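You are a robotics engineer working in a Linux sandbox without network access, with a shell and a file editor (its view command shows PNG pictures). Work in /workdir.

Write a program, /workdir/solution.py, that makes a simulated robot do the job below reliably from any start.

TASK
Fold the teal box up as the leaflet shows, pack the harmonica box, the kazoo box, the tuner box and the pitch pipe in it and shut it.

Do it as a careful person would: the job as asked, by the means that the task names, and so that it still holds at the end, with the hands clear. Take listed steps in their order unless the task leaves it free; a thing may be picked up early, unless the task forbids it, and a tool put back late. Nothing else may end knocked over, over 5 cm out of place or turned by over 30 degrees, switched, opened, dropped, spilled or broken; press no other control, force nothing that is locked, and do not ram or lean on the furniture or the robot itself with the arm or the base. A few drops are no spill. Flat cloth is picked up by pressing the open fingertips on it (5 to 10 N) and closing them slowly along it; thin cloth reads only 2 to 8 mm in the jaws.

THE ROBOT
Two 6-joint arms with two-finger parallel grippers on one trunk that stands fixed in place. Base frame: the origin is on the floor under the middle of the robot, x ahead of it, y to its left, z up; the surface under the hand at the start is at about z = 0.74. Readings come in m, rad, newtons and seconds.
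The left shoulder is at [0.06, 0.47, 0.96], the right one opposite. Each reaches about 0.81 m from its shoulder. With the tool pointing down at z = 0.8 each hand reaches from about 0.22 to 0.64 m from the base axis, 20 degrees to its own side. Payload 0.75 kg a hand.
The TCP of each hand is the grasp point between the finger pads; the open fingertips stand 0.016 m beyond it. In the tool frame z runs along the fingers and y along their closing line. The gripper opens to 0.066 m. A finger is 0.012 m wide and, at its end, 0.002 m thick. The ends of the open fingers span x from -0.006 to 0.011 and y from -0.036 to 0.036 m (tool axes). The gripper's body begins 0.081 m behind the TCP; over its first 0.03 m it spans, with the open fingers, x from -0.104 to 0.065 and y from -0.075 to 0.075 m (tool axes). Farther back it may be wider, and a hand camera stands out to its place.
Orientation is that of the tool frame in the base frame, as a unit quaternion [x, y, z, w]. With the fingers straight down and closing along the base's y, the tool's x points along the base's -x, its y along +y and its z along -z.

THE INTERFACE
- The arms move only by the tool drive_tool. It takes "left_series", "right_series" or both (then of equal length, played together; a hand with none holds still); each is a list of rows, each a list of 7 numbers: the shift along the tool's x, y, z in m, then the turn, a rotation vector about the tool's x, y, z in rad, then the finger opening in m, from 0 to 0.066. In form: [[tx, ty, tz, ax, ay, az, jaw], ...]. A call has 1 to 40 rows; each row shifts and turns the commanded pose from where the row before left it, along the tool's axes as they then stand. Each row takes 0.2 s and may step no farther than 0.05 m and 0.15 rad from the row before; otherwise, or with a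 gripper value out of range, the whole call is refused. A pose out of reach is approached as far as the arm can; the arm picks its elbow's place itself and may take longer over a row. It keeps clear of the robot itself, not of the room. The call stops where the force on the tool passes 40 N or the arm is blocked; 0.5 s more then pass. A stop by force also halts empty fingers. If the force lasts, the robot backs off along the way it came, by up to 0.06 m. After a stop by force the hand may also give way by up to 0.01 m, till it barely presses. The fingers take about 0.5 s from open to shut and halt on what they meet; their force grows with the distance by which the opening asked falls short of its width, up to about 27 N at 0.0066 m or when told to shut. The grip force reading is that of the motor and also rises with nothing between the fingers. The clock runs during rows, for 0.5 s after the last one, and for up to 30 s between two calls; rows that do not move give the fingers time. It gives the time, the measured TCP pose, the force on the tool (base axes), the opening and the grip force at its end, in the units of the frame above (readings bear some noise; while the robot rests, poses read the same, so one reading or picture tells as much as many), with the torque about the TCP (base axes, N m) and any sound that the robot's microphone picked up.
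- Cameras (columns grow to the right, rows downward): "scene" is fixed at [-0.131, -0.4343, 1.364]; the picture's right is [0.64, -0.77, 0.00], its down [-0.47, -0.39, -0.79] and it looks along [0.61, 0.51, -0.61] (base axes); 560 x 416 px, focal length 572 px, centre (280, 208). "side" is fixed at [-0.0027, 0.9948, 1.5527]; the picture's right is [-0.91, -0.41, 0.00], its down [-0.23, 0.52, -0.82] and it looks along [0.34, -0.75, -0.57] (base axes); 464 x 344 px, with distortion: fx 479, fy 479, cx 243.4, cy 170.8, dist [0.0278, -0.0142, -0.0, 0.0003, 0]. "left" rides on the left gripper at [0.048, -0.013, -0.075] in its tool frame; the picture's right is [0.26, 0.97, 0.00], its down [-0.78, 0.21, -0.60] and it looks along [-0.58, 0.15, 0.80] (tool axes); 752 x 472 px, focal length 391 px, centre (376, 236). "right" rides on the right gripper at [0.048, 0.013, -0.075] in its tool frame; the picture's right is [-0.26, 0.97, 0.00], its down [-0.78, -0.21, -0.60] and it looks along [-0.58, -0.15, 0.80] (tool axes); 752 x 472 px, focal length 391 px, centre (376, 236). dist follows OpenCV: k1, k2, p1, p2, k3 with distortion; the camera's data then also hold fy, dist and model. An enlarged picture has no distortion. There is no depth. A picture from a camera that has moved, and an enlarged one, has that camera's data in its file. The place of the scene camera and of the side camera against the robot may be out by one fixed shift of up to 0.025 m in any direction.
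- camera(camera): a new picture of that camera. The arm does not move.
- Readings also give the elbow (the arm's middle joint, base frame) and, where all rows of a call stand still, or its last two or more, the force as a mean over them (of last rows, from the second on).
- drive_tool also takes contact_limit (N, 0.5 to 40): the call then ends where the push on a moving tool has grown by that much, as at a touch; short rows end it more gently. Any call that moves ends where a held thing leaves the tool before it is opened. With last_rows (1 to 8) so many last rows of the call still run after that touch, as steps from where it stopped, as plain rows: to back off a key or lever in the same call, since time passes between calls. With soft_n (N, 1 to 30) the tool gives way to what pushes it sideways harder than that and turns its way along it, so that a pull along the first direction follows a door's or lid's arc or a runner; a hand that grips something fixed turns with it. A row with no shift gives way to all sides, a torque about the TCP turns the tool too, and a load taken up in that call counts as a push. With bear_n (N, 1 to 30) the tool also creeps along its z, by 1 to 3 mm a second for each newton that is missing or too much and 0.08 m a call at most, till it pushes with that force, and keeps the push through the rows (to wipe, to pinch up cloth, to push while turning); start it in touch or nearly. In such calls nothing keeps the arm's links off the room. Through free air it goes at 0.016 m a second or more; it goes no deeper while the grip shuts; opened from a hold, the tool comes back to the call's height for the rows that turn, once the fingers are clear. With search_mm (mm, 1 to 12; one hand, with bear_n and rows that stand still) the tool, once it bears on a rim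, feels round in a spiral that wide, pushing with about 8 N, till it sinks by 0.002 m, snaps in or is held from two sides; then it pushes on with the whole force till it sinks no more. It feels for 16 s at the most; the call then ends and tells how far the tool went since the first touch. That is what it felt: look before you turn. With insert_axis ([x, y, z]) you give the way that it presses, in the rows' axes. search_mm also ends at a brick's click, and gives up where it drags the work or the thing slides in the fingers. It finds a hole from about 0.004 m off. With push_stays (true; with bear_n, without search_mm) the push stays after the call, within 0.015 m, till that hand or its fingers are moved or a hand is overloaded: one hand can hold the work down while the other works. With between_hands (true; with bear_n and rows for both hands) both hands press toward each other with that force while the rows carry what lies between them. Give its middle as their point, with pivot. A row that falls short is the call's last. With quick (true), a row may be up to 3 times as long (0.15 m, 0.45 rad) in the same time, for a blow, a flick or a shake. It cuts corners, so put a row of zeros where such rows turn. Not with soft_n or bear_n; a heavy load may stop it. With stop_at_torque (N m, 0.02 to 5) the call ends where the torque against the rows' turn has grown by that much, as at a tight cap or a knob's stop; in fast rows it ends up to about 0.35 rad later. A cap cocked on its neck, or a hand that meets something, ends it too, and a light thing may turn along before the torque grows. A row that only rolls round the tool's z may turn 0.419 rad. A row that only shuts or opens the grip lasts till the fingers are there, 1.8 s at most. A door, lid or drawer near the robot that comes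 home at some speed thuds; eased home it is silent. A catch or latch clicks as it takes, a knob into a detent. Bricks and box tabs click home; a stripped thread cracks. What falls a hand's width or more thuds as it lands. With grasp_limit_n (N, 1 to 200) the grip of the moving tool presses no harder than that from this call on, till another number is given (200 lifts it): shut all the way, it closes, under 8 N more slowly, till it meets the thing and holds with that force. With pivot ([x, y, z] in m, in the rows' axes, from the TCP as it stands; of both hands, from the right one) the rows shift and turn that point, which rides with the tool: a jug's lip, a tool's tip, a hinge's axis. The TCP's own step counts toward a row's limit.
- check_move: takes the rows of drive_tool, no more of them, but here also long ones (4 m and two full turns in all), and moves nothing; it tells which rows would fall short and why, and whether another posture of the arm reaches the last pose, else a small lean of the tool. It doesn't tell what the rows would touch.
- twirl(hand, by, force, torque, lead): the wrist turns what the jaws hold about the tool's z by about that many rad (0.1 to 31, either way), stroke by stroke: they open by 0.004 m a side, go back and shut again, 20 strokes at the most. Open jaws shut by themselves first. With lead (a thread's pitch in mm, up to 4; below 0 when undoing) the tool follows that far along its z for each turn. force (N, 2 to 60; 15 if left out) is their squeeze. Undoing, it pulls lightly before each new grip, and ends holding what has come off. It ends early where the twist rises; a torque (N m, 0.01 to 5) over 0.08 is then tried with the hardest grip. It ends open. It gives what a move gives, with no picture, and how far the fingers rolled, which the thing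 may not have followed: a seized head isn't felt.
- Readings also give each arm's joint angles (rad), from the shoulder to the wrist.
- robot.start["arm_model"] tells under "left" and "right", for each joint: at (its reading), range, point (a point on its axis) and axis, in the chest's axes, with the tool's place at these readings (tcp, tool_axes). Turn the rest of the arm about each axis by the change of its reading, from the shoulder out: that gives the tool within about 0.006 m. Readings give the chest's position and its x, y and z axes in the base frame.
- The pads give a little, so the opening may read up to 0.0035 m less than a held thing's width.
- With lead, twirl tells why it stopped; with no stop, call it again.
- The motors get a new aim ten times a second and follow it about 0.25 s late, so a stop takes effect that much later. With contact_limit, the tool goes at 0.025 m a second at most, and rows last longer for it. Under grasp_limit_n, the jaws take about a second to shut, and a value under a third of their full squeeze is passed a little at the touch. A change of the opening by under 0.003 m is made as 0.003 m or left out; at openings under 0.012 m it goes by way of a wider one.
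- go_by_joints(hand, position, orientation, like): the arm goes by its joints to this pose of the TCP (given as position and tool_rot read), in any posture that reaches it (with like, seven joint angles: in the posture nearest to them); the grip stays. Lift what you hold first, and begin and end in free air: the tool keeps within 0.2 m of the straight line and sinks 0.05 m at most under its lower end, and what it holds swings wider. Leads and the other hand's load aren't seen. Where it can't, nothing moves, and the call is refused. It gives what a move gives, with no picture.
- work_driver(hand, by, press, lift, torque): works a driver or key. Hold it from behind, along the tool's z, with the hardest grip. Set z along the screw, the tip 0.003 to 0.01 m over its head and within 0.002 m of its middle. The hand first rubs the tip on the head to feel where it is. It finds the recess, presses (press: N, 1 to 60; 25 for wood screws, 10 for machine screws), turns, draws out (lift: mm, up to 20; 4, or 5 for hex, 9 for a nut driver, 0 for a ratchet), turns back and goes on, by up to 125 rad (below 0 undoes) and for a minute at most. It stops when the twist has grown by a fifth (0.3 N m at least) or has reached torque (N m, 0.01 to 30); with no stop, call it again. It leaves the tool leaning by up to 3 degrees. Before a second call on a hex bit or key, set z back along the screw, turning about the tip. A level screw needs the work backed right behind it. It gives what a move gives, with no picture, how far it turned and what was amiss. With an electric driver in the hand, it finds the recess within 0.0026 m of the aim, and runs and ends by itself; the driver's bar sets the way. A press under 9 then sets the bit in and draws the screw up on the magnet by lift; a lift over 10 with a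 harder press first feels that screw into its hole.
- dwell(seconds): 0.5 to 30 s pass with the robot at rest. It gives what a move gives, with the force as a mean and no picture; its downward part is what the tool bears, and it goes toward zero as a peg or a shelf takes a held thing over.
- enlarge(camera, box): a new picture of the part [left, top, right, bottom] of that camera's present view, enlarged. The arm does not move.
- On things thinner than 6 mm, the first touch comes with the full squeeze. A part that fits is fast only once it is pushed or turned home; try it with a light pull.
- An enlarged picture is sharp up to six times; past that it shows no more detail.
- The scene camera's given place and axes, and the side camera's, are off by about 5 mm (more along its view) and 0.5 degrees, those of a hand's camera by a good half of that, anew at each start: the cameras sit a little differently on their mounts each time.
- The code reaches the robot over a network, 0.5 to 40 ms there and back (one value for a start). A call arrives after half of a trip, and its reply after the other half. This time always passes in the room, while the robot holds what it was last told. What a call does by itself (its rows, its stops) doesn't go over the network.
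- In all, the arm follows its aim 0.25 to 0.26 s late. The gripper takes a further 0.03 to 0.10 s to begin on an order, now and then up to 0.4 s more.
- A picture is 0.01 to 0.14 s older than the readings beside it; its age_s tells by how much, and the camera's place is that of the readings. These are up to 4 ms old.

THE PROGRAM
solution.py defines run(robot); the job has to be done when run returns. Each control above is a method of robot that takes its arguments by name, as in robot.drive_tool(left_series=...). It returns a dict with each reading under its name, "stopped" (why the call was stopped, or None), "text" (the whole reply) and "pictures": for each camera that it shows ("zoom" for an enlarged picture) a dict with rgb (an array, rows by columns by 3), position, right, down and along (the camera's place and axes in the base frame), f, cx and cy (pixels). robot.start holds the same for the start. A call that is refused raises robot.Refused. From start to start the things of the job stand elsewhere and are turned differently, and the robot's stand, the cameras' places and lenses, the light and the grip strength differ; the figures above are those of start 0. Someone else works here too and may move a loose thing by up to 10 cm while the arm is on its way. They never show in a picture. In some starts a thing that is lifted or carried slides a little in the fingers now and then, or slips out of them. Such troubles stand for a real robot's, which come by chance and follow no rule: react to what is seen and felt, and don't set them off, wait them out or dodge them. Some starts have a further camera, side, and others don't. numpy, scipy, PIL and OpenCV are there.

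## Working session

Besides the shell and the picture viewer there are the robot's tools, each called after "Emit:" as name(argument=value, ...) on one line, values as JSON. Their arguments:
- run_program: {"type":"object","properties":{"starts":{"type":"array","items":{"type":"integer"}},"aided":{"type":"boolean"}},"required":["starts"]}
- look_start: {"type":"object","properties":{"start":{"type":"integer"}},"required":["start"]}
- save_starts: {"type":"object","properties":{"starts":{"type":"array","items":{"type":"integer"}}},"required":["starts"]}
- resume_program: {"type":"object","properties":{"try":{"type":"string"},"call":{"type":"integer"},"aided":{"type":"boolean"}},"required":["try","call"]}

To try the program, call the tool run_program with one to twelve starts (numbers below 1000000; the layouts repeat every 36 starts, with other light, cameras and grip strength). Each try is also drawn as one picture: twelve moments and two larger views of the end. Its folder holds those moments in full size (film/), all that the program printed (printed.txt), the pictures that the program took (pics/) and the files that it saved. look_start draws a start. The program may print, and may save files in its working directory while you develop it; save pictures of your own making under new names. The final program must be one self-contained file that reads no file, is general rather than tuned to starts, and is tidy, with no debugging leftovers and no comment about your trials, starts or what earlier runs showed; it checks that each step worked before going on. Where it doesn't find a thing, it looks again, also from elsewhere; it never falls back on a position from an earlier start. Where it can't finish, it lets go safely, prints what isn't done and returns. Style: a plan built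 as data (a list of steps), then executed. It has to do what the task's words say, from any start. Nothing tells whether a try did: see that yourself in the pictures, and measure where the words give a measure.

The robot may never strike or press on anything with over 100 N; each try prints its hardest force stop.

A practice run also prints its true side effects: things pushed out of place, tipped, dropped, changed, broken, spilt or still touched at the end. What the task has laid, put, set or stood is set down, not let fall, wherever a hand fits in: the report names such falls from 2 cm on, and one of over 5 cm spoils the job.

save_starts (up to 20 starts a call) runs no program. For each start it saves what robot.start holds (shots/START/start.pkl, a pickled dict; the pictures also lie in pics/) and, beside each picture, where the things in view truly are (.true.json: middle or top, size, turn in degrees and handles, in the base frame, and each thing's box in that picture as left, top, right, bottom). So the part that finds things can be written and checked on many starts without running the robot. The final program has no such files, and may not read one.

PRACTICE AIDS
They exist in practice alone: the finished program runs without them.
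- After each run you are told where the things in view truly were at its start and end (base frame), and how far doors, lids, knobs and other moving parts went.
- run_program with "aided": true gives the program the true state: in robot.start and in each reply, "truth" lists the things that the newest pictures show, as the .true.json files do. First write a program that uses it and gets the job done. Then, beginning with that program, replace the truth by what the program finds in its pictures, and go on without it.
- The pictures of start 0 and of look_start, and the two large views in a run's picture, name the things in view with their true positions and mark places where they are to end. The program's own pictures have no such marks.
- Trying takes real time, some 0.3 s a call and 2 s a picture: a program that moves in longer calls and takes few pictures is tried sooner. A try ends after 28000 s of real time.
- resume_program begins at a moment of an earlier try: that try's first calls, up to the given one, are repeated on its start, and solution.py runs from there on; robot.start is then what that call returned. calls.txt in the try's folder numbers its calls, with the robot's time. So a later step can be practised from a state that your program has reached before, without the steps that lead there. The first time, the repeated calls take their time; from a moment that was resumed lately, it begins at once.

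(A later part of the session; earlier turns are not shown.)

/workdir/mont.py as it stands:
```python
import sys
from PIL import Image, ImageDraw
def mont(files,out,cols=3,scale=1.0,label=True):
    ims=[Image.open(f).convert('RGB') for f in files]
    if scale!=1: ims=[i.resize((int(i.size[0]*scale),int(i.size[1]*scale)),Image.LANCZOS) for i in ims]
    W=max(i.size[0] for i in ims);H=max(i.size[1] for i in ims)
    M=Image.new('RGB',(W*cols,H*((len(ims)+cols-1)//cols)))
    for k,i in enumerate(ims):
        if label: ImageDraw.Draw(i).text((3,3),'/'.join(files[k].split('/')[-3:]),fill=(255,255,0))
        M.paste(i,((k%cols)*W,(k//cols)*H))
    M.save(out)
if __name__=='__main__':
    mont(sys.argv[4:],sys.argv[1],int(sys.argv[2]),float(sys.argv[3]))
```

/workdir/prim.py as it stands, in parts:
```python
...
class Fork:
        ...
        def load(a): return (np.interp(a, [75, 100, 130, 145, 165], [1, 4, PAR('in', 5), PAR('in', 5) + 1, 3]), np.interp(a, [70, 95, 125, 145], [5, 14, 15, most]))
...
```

```bash
cd /workdir && cat vis0.py && cat an3.py && cat lay.py && cat mk.sh lg.sh
```

```text
import numpy as np,cv2
from scipy.optimize import least_squares
from scipy.ndimage import map_coordinates
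from scipy.spatial.transform import Rotation as Rot
HALF=np.array([(0,-178.3),(35.3,-178.3),(38.3,-181.3),(68.3,-181.3),(71.3,-178.3),(91,-178.3),(94,-128),(94,-126),(98.5,-126),(98.5,-82),(97.2,-77),(97.2,-75),(100.3,-75),(100.3,-133.2),(132.7,-133.2),(143,-113.3),(143,-74),(145,-74),(145,74),(143,74),(143,108.2),(132.7,128.2),(100.3,128.2),(100.3,74),(96.7,74),(96.7,124.5),(93,124.5),(93,131),(100,133.5),(108,138.5),(115.5,146),(123,157),(131,173.5),(132,177),(132,245.5),(93.3,261),(93.3,267.5),(87.3,267.5),(75.5,307.3),(0,307.3)])/1000
OUT=np.vstack([HALF,(HALF*[-1,1])[::-1]])
SLOTS=[np.array([(s*35.3,-67.7),(s*71.8,-67.7),(s*71.8,-72.7),(s*35.3,-72.7)])/1000 for s in(1,-1)]
S=4000;X0,Y0=-0.35,-0.4
def _sdf():
    m=np.zeros((int(0.95*S),int(0.7*S)),np.uint8)
    f=lambda p:np.round((p-[X0,Y0])*S*16).astype(np.int32)
    cv2.fillPoly(m,[f(OUT)],1,shift=4)
    cv2.fillPoly(m,[f(s) for s in SLOTS],0,shift=4)
    return (cv2.distanceTransform(1-m,cv2.DIST_L2,5)-cv2.distanceTransform(m,cv2.DIST_L2,5))/S
SDF=_sdf()
def sdf(xy): return map_coordinates(SDF,[(xy[:,1]-Y0)*S,(xy[:,0]-X0)*S],order=1,mode='nearest')
def tealness(rgb):
    im=cv2.GaussianBlur(rgb.astype(np.float32),(0,0),0.7)
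    R,G,B=im[...,0],im[...,1],im[...,2]
    t=np.minimum(G,B*1.15)-R
    return t,t/(G+12),im.max(2)
def edges(rgb,hand=True):
    t,r,v=tealness(rgb)
    m=((r>0.25)&(t>14)).astype(np.uint8)
    top=cv2.dilate(t*m,np.ones((7,7)))
    soft=t/np.maximum(top,14)
    m2=((soft>0.5)&(cv2.dilate(m,np.ones((3,3)))>0)&(r>0.12)).astype(np.uint8)
    dark=cv2.morphologyEx(((v<60)&(m==0)).astype(np.uint8),cv2.MORPH_OPEN,np.ones((13,13) if hand else (5,5)))
    bad=cv2.dilate(dark,np.ones((25,25) if hand else (7,7)))>0
    P=[]
    for ax in (0,1):
        a=(slice(None,-1),slice(None)) if ax==0 else (slice(None),slice(None,-1)); b=(slice(1,None),slice(None)) if ax==0 else (slice(None),slice(1,None))
        e=(m2[a]!=m2[b])&~bad[a]&(np.abs(soft[a]-soft[b])>0.12)
        y,x=np.nonzero(e); f=np.clip((0.5-soft[a][e])/(soft[b][e]-soft[a][e]),0,1)
        P.append(np.stack([x+0.5+(f if ax==1 else 0),y+0.5+(f if ax==0 else 0)],1))
    return np.vstack(P)
def camR(c): return Rot.from_matrix(np.column_stack([c['right'],c['down'],c['along']])).as_matrix()
def fitcam(c,rgb,bp,bR,hand=True):
    uv=edges(rgb,hand); d=np.column_stack([(uv-[c['cx'],c['cy']])/c['f'],np.ones(len(uv))])
    C0=bR.T@(np.array(c['position'])-bp); R0=bR.T@camR(c)
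    def res(x):
        R=Rot.from_rotvec(x[3:]).as_matrix()@R0; C=C0+x[:3]
        w=d@R.T; s=(0.003-C[2])/np.minimum(w[:,2],-0.05)
        return np.r_[sdf(C[:2]+w[:,:2]*s[:,None])*c['f']/s, x[:3]/0.01, x[3:]/0.05]
    x=np.zeros(6)
    for sc in (20,6,2,0.8):
        o=least_squares(res,x,loss='cauchy',f_scale=sc,x_scale=[.01]*3+[.03]*3,diff_step=None); x=o.x
    r=res(x)[:-6]; cov=np.linalg.inv(o.jac.T@o.jac)
    return bp+bR@(C0+x[:3]), bR@Rot.from_rotvec(x[3:]).as_matrix()@R0, r, np.sqrt(np.diag(cov)),uv
import pickle,numpy as np,os,sys
os.chdir('tmp'); sys.path.insert(0,'..')
from lib0 import *
from vis0 import camR
os.chdir('..')
from scipy.optimize import least_squares
np.set_printoptions(linewidth=200,suppress=True,precision=1)
def grav(k,q):
    p,R,Jm=k.fk(q,True); A=Jm[3:].T
    Rr=np.eye(3);t=np.zeros(3);P=[]
    for i in range(6):
        P.append(Rr@k.pt[i]+t); r=rv(k.ax[i]*(q[i]-k.q0[i])); t=t+Rr@(k.pt[i]-r@k.pt[i]); Rr=Rr@r
    ms=[(1,0.8,0.3*P[1]+0.7*P[2]),(2,0.35,(P[2]+P[3])/2),(3,0.45,(P[3]+P[4])/2),(4,0.1,(P[4]+P[5])/2),(5,0.7,p+R@[-0.02,0,-0.11])]
    return np.array([sum(A[j]@np.cross(c-P[j],[0,0,-9.81*m]) for l,m,c in ms if l>=j) for j in range(6)])
if __name__=='__main__':
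  for d,s in (('runs/004_start0',0),('runs/006_start2',2)):
    st=pickle.load(open(f'shots/{s}/start.pkl','rb'))
    for h in HANDS:
        k=Kin(st['arm_model'][h],np.array([0,0,0.96]))
        D=[x for x in pickle.load(open(d+'/fit.pkl','rb')) if x['h']==h and x['inl']>0.6]
        for x in D:
            x['q']=np.array(x['read'][h+'_joint angles'])[J]; x['g']=grav(k,x['q'])
            p=np.array(x['read'][h+'_position']); Rt=Rot.from_quat(x['read'][h+'_tool_rot']).as_matrix()
            dR=x['R']@camR(x['pic']).T; x['pt']=x['C']+dR@(p-x['pic']['position']); x['Rt']=dR@Rt; x['p']=p; x['Rr']=Rt
            x['J']=k.fk(x['q'],True)[2]
        for name,use in (('off',[]),('off+sag',[1]),('off+sag+lash',[1,2])):
            def res(v,raw=False):
                o=[]
                for x in D:
                    dq=v[:6]+(1 in use)*v[12:18]*x['g']+(2 in use)*v[18:24]*np.tanh(x['g']/0.03)
                    e=x['J']@dq+np.r_[x['Rr']@v[6:9],x['Rr']@v[9:12]]+np.r_[v[24:27],0,0,v[27]]
                    e[:3]+=np.cross([0,0,v[27]],x['p']-[0.4,0.1,0])
                    o.append(e-np.r_[x['pt']-x['p'],rlog(x['Rt']@x['Rr'].T)])
                o=np.array(o)
                return o if raw else np.r_[(o/([0.0004]*3+[0.002]*3)).ravel(),v/([0.03]*6+[0.005]*3+[0.02]*3+[0.02]*6+[0.01]*6+[0.0005]*3+[0.005])]
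            v=least_squares(res,np.zeros(28),loss='soft_l1').x; o=res(v,True)
            print(s,h,name,'rms',np.round(o.std(0)*1000,2),'dq',v[:6]*1000,'mnt',v[6:12]*1000,'sag',v[12:18]*1000,'lash',v[18:24]*1000)
  print('friction')
  rec=pickle.load(open('runs/006_start2/rec.pkl','rb'))
  kin={h:Kin(st['arm_model'][h],np.array([0,0,0.96])) for h in HANDS}
  prev={h:(kin[h].q0,kin[h].q0) for h in HANDS}; rows=[]
  for r in rec:
    if 'cmd' not in r: continue
    for h in HANDS:
        q=np.array(r['read'][h+'_joint angles'])[J]; qc=kin[h].ik(r['cmd'][h][0],r['cmd'][h][1],q)
        dc=qc-prev[h][0]; dq=q-prev[h][1]; prev[h]=(qc,q)
        if np.abs(dc).max()>0.001: rows.append((h,dc,dq,q-qc,grav(kin[h],q)))
  for h in HANDS:
    for j in range(6):
        for sg in (1,-1):
            s=np.array([(r[3][j],r[4][j],r[2][j]) for r in rows if r[0]==h and sg*r[2][j]>0.006 and abs(r[3][j])<0.06])
            c=np.polyfit(s[:,1],s[:,0],1) if j else [0,s[:,0].mean()]
            print(h,j,sg,len(s),'med %.1f sd %.1f'%(np.median(s[:,0])*1000,s[:,0].std()*1000),'fit',np.array(c)*1000,'res %.1f'%(1000*(s[:,0]-np.polyval(c,s[:,1])).std()),'g %.1f..%.1f'%(s[:,1].min(),s[:,1].max()),end=' | ')
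        print()
import json,glob,numpy as np
def T(s):
    D={}
    for f in glob.glob(f'shots/{s}/pics/*.true.json'):
        for t in json.load(open(f))['things']: D[t['name']]=t
    return D
if __name__=='__main__':
  for s in range(20):
    D=T(s); b=D['goods board']; a=np.radians(b['yaw']); R=np.array([[np.cos(a),-np.sin(a)],[np.sin(a),np.cos(a)]])
    P=np.array([(u*b['size'][0]/2,v*b['size'][1]/2) for u in np.linspace(-1,1,20) for v in np.linspace(-1,1,40)])@R.T+b['centre'][:2]
    ym=lambda xc:max(P[np.abs(P[:,0]-xc)<0.11][:,1],default=-1)
    G=[D[n]['centre'][:2] for n in('tuner box','harmonica box','kazoo box','pitch pipe') if n in D]
    print(s,'board %.2f,%.2f yaw %d ymax %.3f | at .34: %.3f'%(*b['centre'][:2],b['yaw']+90,P[:,1].max(),ym(.34)),' dR',np.round([np.hypot(x-.06,y+.47) for x,y in G],2),'dL',np.round([np.hypot(x-.06,y-.47) for x,y in G],2))
cat core.py dev.py prim.py exp.py > solution.py
OMP_NUM_THREADS=1 OPENBLAS_NUM_THREADS=1 python3 lsim.py ${1:-2} ${2:-0}
d=$(ls -d runs/* | tail -1); echo $d; cut -c1-${1:-190} $d/log.txt; tail -4 $d/printed.txt | cut -c1-300
```

```bash
cd /workdir && ls runs | tr '\n' ' '; ls shots/2 shots/2/pics; cat shots/2/pics/*scene*.true.json | head -c 5000; cat exp.py
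```

```text
002_start0 003_start0 004_start0 005_start0 006_start2 007_start2 008_start2 009_start2 010_start2 011_start2 012_start2 013_start2 014_start2 015_start2 016_start2 017_start2 018_start2 019_start2 020_start2 020_start38 021_start2 022_start2 023_start2 024_start2 025_start2 026_start2 027_start2 028_start2 029_start2 030_start2 031_start2 032_start2 033_start2 034_start2 035_start2 036_start2 037_start2 038_start2 039_start2 040_start2 041_start2 042_start2 043_start2 044_start0 044_start1 044_start3 044_start4 shots/2:
pics
start.pkl

shots/2/pics:
000_left.json
000_left.png
000_left.true.json
000_right.json
000_right.png
000_right.true.json
000_scene.json
000_scene.png
000_scene.true.json
000_side.json
000_side.png
000_side.true.json
{"time_s": 0.0, "things": [{"name": "teal box", "centre": [0.399, 0.106, 0.741], "size": [0.193, 0.153, 0.003], "yaw": 19.0, "tilt": 0, "foot_top_z": [0.74, 0.743], "box": [211, 204, 311, 271]}, {"name": "harmonica box", "centre": [0.383, -0.19, 0.759], "size": [0.108, 0.034, 0.023], "yaw": -88.0, "tilt": 0, "foot_top_z": [0.748, 0.771], "box": [272, 130, 288, 163]}, {"name": "teal box inside", "top": [0.398, 0.107, 0.743], "size": [0.166, 0.116], "yaw": 19.0}, {"name": "kazoo box", "centre": [0.456, -0.186, 0.759], "size": [0.1, 0.03, 0.022], "yaw": -85.0, "tilt": 0, "foot_top_z": [0.748, 0.77], "box": [245, 131, 259, 161]}, {"name": "tuner box", "centre": [0.309, -0.195, 0.759], "size": [0.062, 0.044, 0.022], "yaw": -91.0, "tilt": 0, "foot_top_z": [0.748, 0.77], "box": [299, 136, 318, 158]}, {"name": "pitch pipe", "centre": [0.533, -0.181, 0.757], "size": [0.048, 0.048, 0.019], "yaw": -86.0, "tilt": 0, "foot_top_z": [0.748, 0.767], "box": [214, 137, 233, 153]}, {"name": "goods board", "centre": [0.423, -0.188, 0.744], "size":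 [0.13, 0.3, 0.008], "yaw": -86.0, "tilt": 0, "foot_top_z": [0.74, 0.748], "box": [205, 133, 322, 169]}, {"name": "teal box left side", "centre": [0.285, 0.066, 0.741], "moves": "turns", "axis": [-0.33, 0.94, 0.0], "pivot": [0.307, 0.074, 0.741], "now": 0.0, "shut_open": [90.0, 0.0], "box": [293, 201, 332, 253]}, {"name": "teal box left front ear", "centre": [0.318, -0.031, 0.741], "handles": [[0.335, -0.049, 0.741]], "moves": "turns", "axis": [-0.94, -0.33, 0.0], "pivot": [0.308, -0.003, 0.741], "now": -0.0, "shut_open": [90.0, 0.0], "box": [289, 185, 312, 204]}, {"name": "teal box left back ear", "centre": [0.252, 0.161, 0.741], "handles": [[0.254, 0.183, 0.741]], "moves": "turns", "axis": [0.94, 0.33, 0.0], "pivot": [0.26, 0.135, 0.741], "now": 0.0, "shut_open": [90.0, 0.0], "box": [312, 249, 336, 274]}, {"name": "teal box inner wall", "centre": [0.449, -0.041, 0.741], "handles": [[0.454, -0.056, 0.741]], "moves": "turns", "axis": [-0.94, -0.33, 0.0], "pivot": [0.442, -0.019, 0.741], "now": -0.0, "shut_open": [90.0, 0.0], "box": [209, 176, 286, 200]}, {"name": "teal box front wall", "centre": [0.432, 0.01, 0.741], "moves": "turns", "axis": [-0.94, -0.33, 0.0], "pivot": [0.424, 0.033, 0.741], "now": -0.0, "shut_open": [90.0, 0.0], "box": [208, 190, 293, 217]}, {"name": "teal box wall top", "centre": [0.441, -0.016, 0.741], "moves": "turns", "axis": [-0.94, -0.33, 0.0], "pivot": [0.439, -0.012, 0.741], "now": -0.0, "shut_open": [90.0, 0.0], "box": [210, 188, 287, 202]}, {"name": "teal box back wall", "centre": [0.366, 0.201, 0.741], "moves": "turns", "axis": [0.94, 0.33, 0.0], "pivot": [0.373, 0.178, 0.741], "now": -0.0, "shut_open": [90.0, 0.0], "box": [220, 254, 318, 291]}, {"name": "teal box left lid wing", "centre": [0.229, 0.258, 0.741], "handles": [[0.212, 0.264,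 0.741]], "moves": "turns", "axis": [-0.33, 0.94, 0.0], "pivot": [0.247, 0.261, 0.741], "now": 0.0, "shut_open": [90.0, 0.0], "box": [316, 275, 354, 333]}, {"name": "teal box lid", "centre": [0.334, 0.291, 0.741], "moves": "turns", "axis": [0.94, 0.33, 0.0], "pivot": [0.358, 0.223, 0.741], "now": 0.0, "shut_open": [90.0, 0.0], "box": [225, 273, 338, 359]}]}PARK={'right':([0.33,-0.2,0.93],DOWN,0.0),'left':([0.22,0.47,1.05],DOWN,0.066)}
def now(b,n): return b.truth['teal box '+n]['now']
def look(b,tag):
    b.cam('side'); b.zoom(boxframe(b).at(0,60,40),0.55,'scene'); state(b,tag)
def run(robot):
    b=Dev(robot)
    PARK['left']=([0.30,0.42,1.0],DOWN,0.066)
    for h in HANDS: b.sync(h)
    if b.local:
        robot.setfold(LS=89,RS=89,LF=90,RF=90,FW=90,WT=90,IW=90,LB=84,RB=84,LW=91,RW=94,FL=PAR('fl',57)); robot.latch(); b.note(robot.dwell(seconds=0.5))
    else:
        b.cam('side'); b.cam('scene')
        Fork(b, 'left', boxframe(b).sub(0, 267.5, -90), -1, 39.8, need=1.3).stroke(now(b,'lid flap'),108,high=80); rise(b,'left',0.08)
        carry(b,boxframe(b),Frame((0.36,0.09),-20),89); b.travel('left',PARK['left'])
    raise_back(b,boxframe(b),now(b,'lid flap')); look(b,'RAISED')
    shut(b,boxframe(b),now(b,'lid flap')); look(b,'END')
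```

```bash
cd /workdir && for d in runs/*; do n=$(ls $d/pics 2>/dev/null | grep -E '(left|right)\.png' | wc -l); m=$(ls $d/pics 2>/dev/null | grep -E '\.png' | wc -l); echo -n "$(basename $d):$n/$m "; done; echo; ls runs/043_start2 runs/043_start2/pics runs/006_start2 | head -60; cat runs/043_start2/pics/$(ls runs/043_start2/pics | grep json | head -1)
```

```text
002_start0:2/15 003_start0:3/7 004_start0:26/34 005_start0:4/9 006_start2:38/40 007_start2:2/4 008_start2:4/8 009_start2:2/4 010_start2:4/8 011_start2:2/4 012_start2:6/10 013_start2:7/13 014_start2:2/7 015_start2:2/9 016_start2:2/6 017_start2:2/6 018_start2:2/5 019_start2:2/5 020_start2:2/4 020_start38:2/4 021_start2:2/4 022_start2:2/4 023_start2:2/7 024_start2:2/5 025_start2:2/5 026_start2:2/5 027_start2:0/2 028_start2:0/5 029_start2:0/4 030_start2:0/3 031_start2:0/3 032_start2:0/3 033_start2:0/4 034_start2:0/4 035_start2:0/2 036_start2:2/7 037_start2:0/3 038_start2:0/10 039_start2:1/9 040_start2:0/8 041_start2:0/8 042_start2:0/8 043_start2:0/8 044_start0:2/4 044_start1:2/4 044_start3:2/4 044_start4:2/4 
runs/006_start2:
calls.txt
film
film.png
fit.pkl
log.txt
pics
printed.txt
rec.pkl
solution.py

runs/043_start2:
calls.txt
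film
film.png
log.txt
pics
printed.txt
solution.py

runs/043_start2/pics:
805_zoom.json
805_zoom.png
808_side.json
808_side.png
809_scene.json
809_scene.png
883_side.json
883_side.png
884_zoom.json
884_zoom.png
928_zoom.json
928_zoom.png
942_side.json
942_side.png
943_zoom.json
943_zoom.png
{"position": [0.2952, 0.719, 1.487], "right": [-0.9941, -0.1081, 0.0], "down": [-0.078, 0.7173, -0.6924], "along": [0.0748, -0.6883, -0.7215], "f": 898.7, "cx": 345.3, "cy": 105.0, "age_s": 0.041}
```

View /workdir/shots/2/pics/000_left.png

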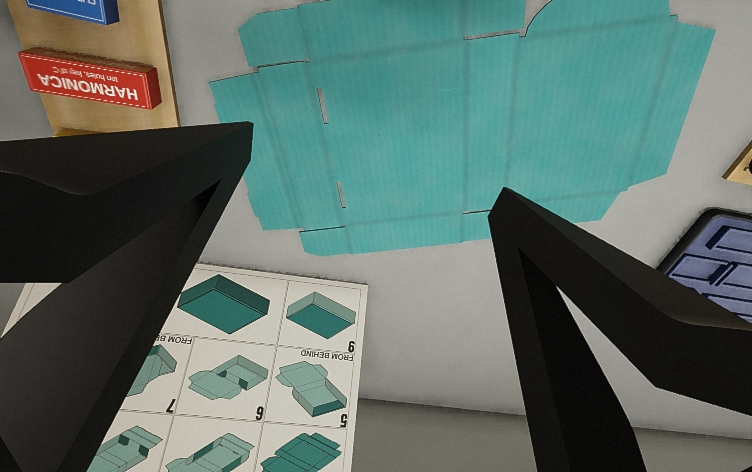

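```bash
cd /workdir && ls runs/038_start2/pics runs/039_start2/pics runs/036_start2/pics runs/033_start2/pics runs/013_start2/pics | grep png | tr '\n' ' '; python3 mont.py tmp/m.png 2 1.3 runs/043_start2/pics/805_zoom.png runs/043_start2/pics/943_zoom.png $(ls runs/033_start2/pics/*zoom.png | tail -1) $(ls runs/028_start2/pics/*zoom.png | head -1)
```

```text
000_left.png 000_right.png 000_scene.png 000_side.png 011_left.png 014_left.png 015_zoom.png 020_left.png 021_zoom.png 026_left.png 027_zoom.png 031_left.png 032_zoom.png 388_side.png 389_scene.png 467_zoom.png 468_zoom.png 551_side.png 552_scene.png 559_zoom.png 560_left.png 563_zoom.png 564_left.png 575_zoom.png 1040_side.png 1041_zoom.png 551_side.png 552_scene.png 802_side.png 803_zoom.png 857_side.png 858_zoom.png 973_side.png 974_zoom.png 1002_side.png 1003_zoom.png 804_zoom.png 807_side.png 808_scene.png 903_side.png 904_zoom.png 919_right.png 987_zoom.png 
```

View /workdir/tmp/m.png

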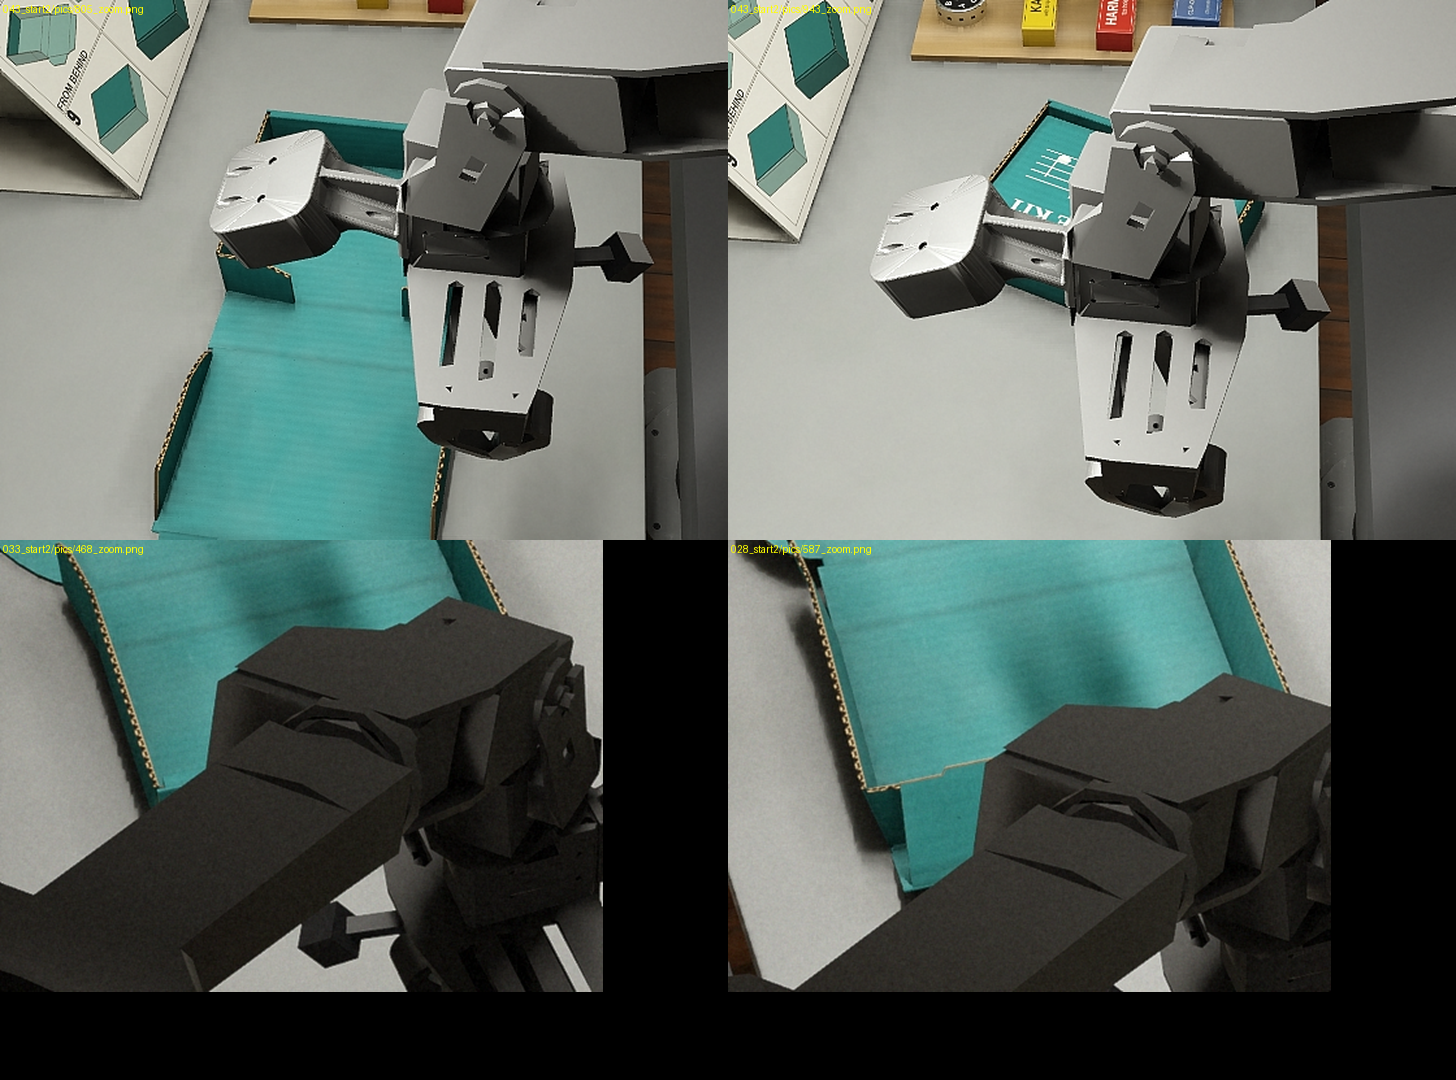

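```bash
cd /workdir && python3 -c "
import pickle,numpy as np
for d in ('runs/006_start2','runs/004_start0'):
    r=pickle.load(open(d+'/fit.pkl','rb')); print(len(r), r[0].keys(), r[0]['pic'].keys(), [k for k in r[0]['read']][:30])
    r=pickle.load(open(d+'/rec.pkl','rb')); print(len(r), r[5].keys())
st=pickle.load(open('shots/2/start.pkl','rb')); print(st.keys()); print({k:(v if k!='rgb' else v.shape) for k,v in st['pictures']['left'].items()}); print({k:(v if k!='rgb' else v.shape) for k,v in st['pictures']['side'].items()})
"; cat an2.py; cat mont.py
```

```text
36 dict_keys(['h', 'C', 'R', 'pic', 'read', 'sd', 'inl']) dict_keys(['position', 'right', 'down', 'along', 'f', 'cx', 'cy', 'age_s']) ['stopped', 'clock', 'left_position', 'left_tool_rot', 'left_ft_force', 'left_mean force', 'left_ft_torque', 'left_finger_gap', 'left_grip_force', 'left_joint angles', 'left_elbow', 'right_position', 'right_tool_rot', 'right_ft_force', 'right_mean force', 'right_ft_torque', 'right_finger_gap', 'right_grip_force', 'right_joint angles', 'right_elbow', "left joints allow a turn about the tool's z of", 'chest position', 'chest axes', 'truth']
172 dict_keys(['cmd', 'read'])
24 dict_keys(['h', 'C', 'R', 'pic', 'read', 'sd', 'inl']) dict_keys(['position', 'right', 'down', 'along', 'f', 'cx', 'cy', 'age_s']) ['stopped', 'clock', 'left_position', 'left_tool_rot', 'left_ft_force', 'left_mean force', 'left_ft_torque', 'left_finger_gap', 'left_grip_force', 'left_joint angles', 'left_elbow', 'right_position', 'right_tool_rot', 'right_ft_force', 'right_mean force', 'right_ft_torque', 'right_finger_gap', 'right_grip_force', 'right_joint angles', 'right_elbow', "left joints allow a turn about the tool's z of", 'chest position', 'chest axes']
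85 dict_keys(['cam', 'pic', 'read', 'truth'])
dict_keys(['stopped', 'text', 'clock', 'left_position', 'left_tool_rot', 'left_ft_force', 'left_ft_torque', 'left_finger_gap', 'left_grip_force', 'left_joint angles', 'left_elbow', 'right_position', 'right_tool_rot', 'right_ft_force', 'right_ft_torque', 'right_finger_gap', 'right_grip_force', 'right_joint angles', 'right_elbow', 'chest position', 'chest axes', 'pictures', 'arm_model'])
{'position': array([0.2345, 0.0436, 1.1472]), 'right': array([-0.2501,  0.9681,  0.0155]), 'down': array([0.7835, 0.193 , 0.5908]), 'along': array([ 0.569 ,  0.1599, -0.8067]), 'f': 390.7, 'cx': 376.0, 'cy': 236.0, 'age_s': 0.052, 'rgb': (472, 752, 3)}
{'position': array([ 0.135 , -0.772 ,  1.7213]), 'right': array([ 0.9409, -0.3388,  0.    ]), 'down': array([-0.2472, -0.6867, -0.6836]), 'along': array([ 0.2316,  0.6432, -0.7298]), 'f': 479.0, 'cx': 243.4, 'cy': 170.8, 'fy': 479.0, 'dist': array([ 0.0278, -0.0142, -0.    ,  0.0003,  0.    ]), 'model': 'radial', 'age_s': 0.031, 'rgb': (344, 464, 3)}
import pickle,numpy as np,os,glob,sys,json
from vis0 import *
np.set_printoptions(linewidth=200,suppress=True,precision=1)
d=sys.argv[1]; rec=[r for r in pickle.load(open(d+'/rec.pkl','rb')) if 'cam' in r]
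files=sorted(f for f in glob.glob(d+'/pics/*.png') if '/000_' not in f)
bp=np.array([float(sys.argv[2]),float(sys.argv[3]),0.74]); bR=Rot.from_euler('z',float(sys.argv[4]),degrees=True).as_matrix()
out=[];ims=[]
for r,f in zip(rec,files):
    h=r['cam']
    if h not in('left','right'): continue
    rgb=cv2.imread(f)[...,::-1]; c=r['pic']
    C,R,res,sd,uv=fitcam(c,rgb,bp,bR)
    p=np.array(r['read'][h+'_position']); Rt=Rot.from_quat(r['read'][h+'_tool_rot']).as_matrix()
    dR=R@camR(c).T; ptrue=C+dR@(p-c['position'])
    w=Rot.from_matrix(dR).as_rotvec()
    print(h[0],len(res),'inl %.2f'%np.mean(np.abs(res)<1.5),'dTCP',(ptrue-p)*1000,'rot base',np.degrees(w),'tool',np.degrees(Rt.T@w),'sd',sd[:3]*1000,r['read'][h+'_joint angles'][-2:])
    out.append(dict(h=h,C=C,R=R,pic=c,read=r['read'],sd=sd,inl=np.mean(np.abs(res)<1.5)))
    im=cv2.imread(f)
    for (u,v),e in zip(uv,res): im[int(v),int(u)]=(0,255,0) if abs(e)<1.5 else (0,0,255)
    ims.append(im)
pickle.dump(out,open(d+'/fit.pkl','wb'))
cv2.imwrite('tmp/m.png',np.vstack([np.hstack(ims[i:i+2]) for i in (0,2)]))
import sys
from PIL import Image, ImageDraw
def mont(files,out,cols=3,scale=1.0,label=True):
    ims=[Image.open(f).convert('RGB') for f in files]
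    if scale!=1: ims=[i.resize((int(i.size[0]*scale),int(i.size[1]*scale)),Image.LANCZOS) for i in ims]
    W=max(i.size[0] for i in ims);H=max(i.size[1] for i in ims)
    M=Image.new('RGB',(W*cols,H*((len(ims)+cols-1)//cols)))
    for k,i in enumerate(ims):
        if label: ImageDraw.Draw(i).text((3,3),'/'.join(files[k].split('/')[-3:]),fill=(255,255,0))
        M.paste(i,((k%cols)*W,(k//cols)*H))
    M.save(out)
if __name__=='__main__':
    mont(sys.argv[4:],sys.argv[1],int(sys.argv[2]),float(sys.argv[3]))
```

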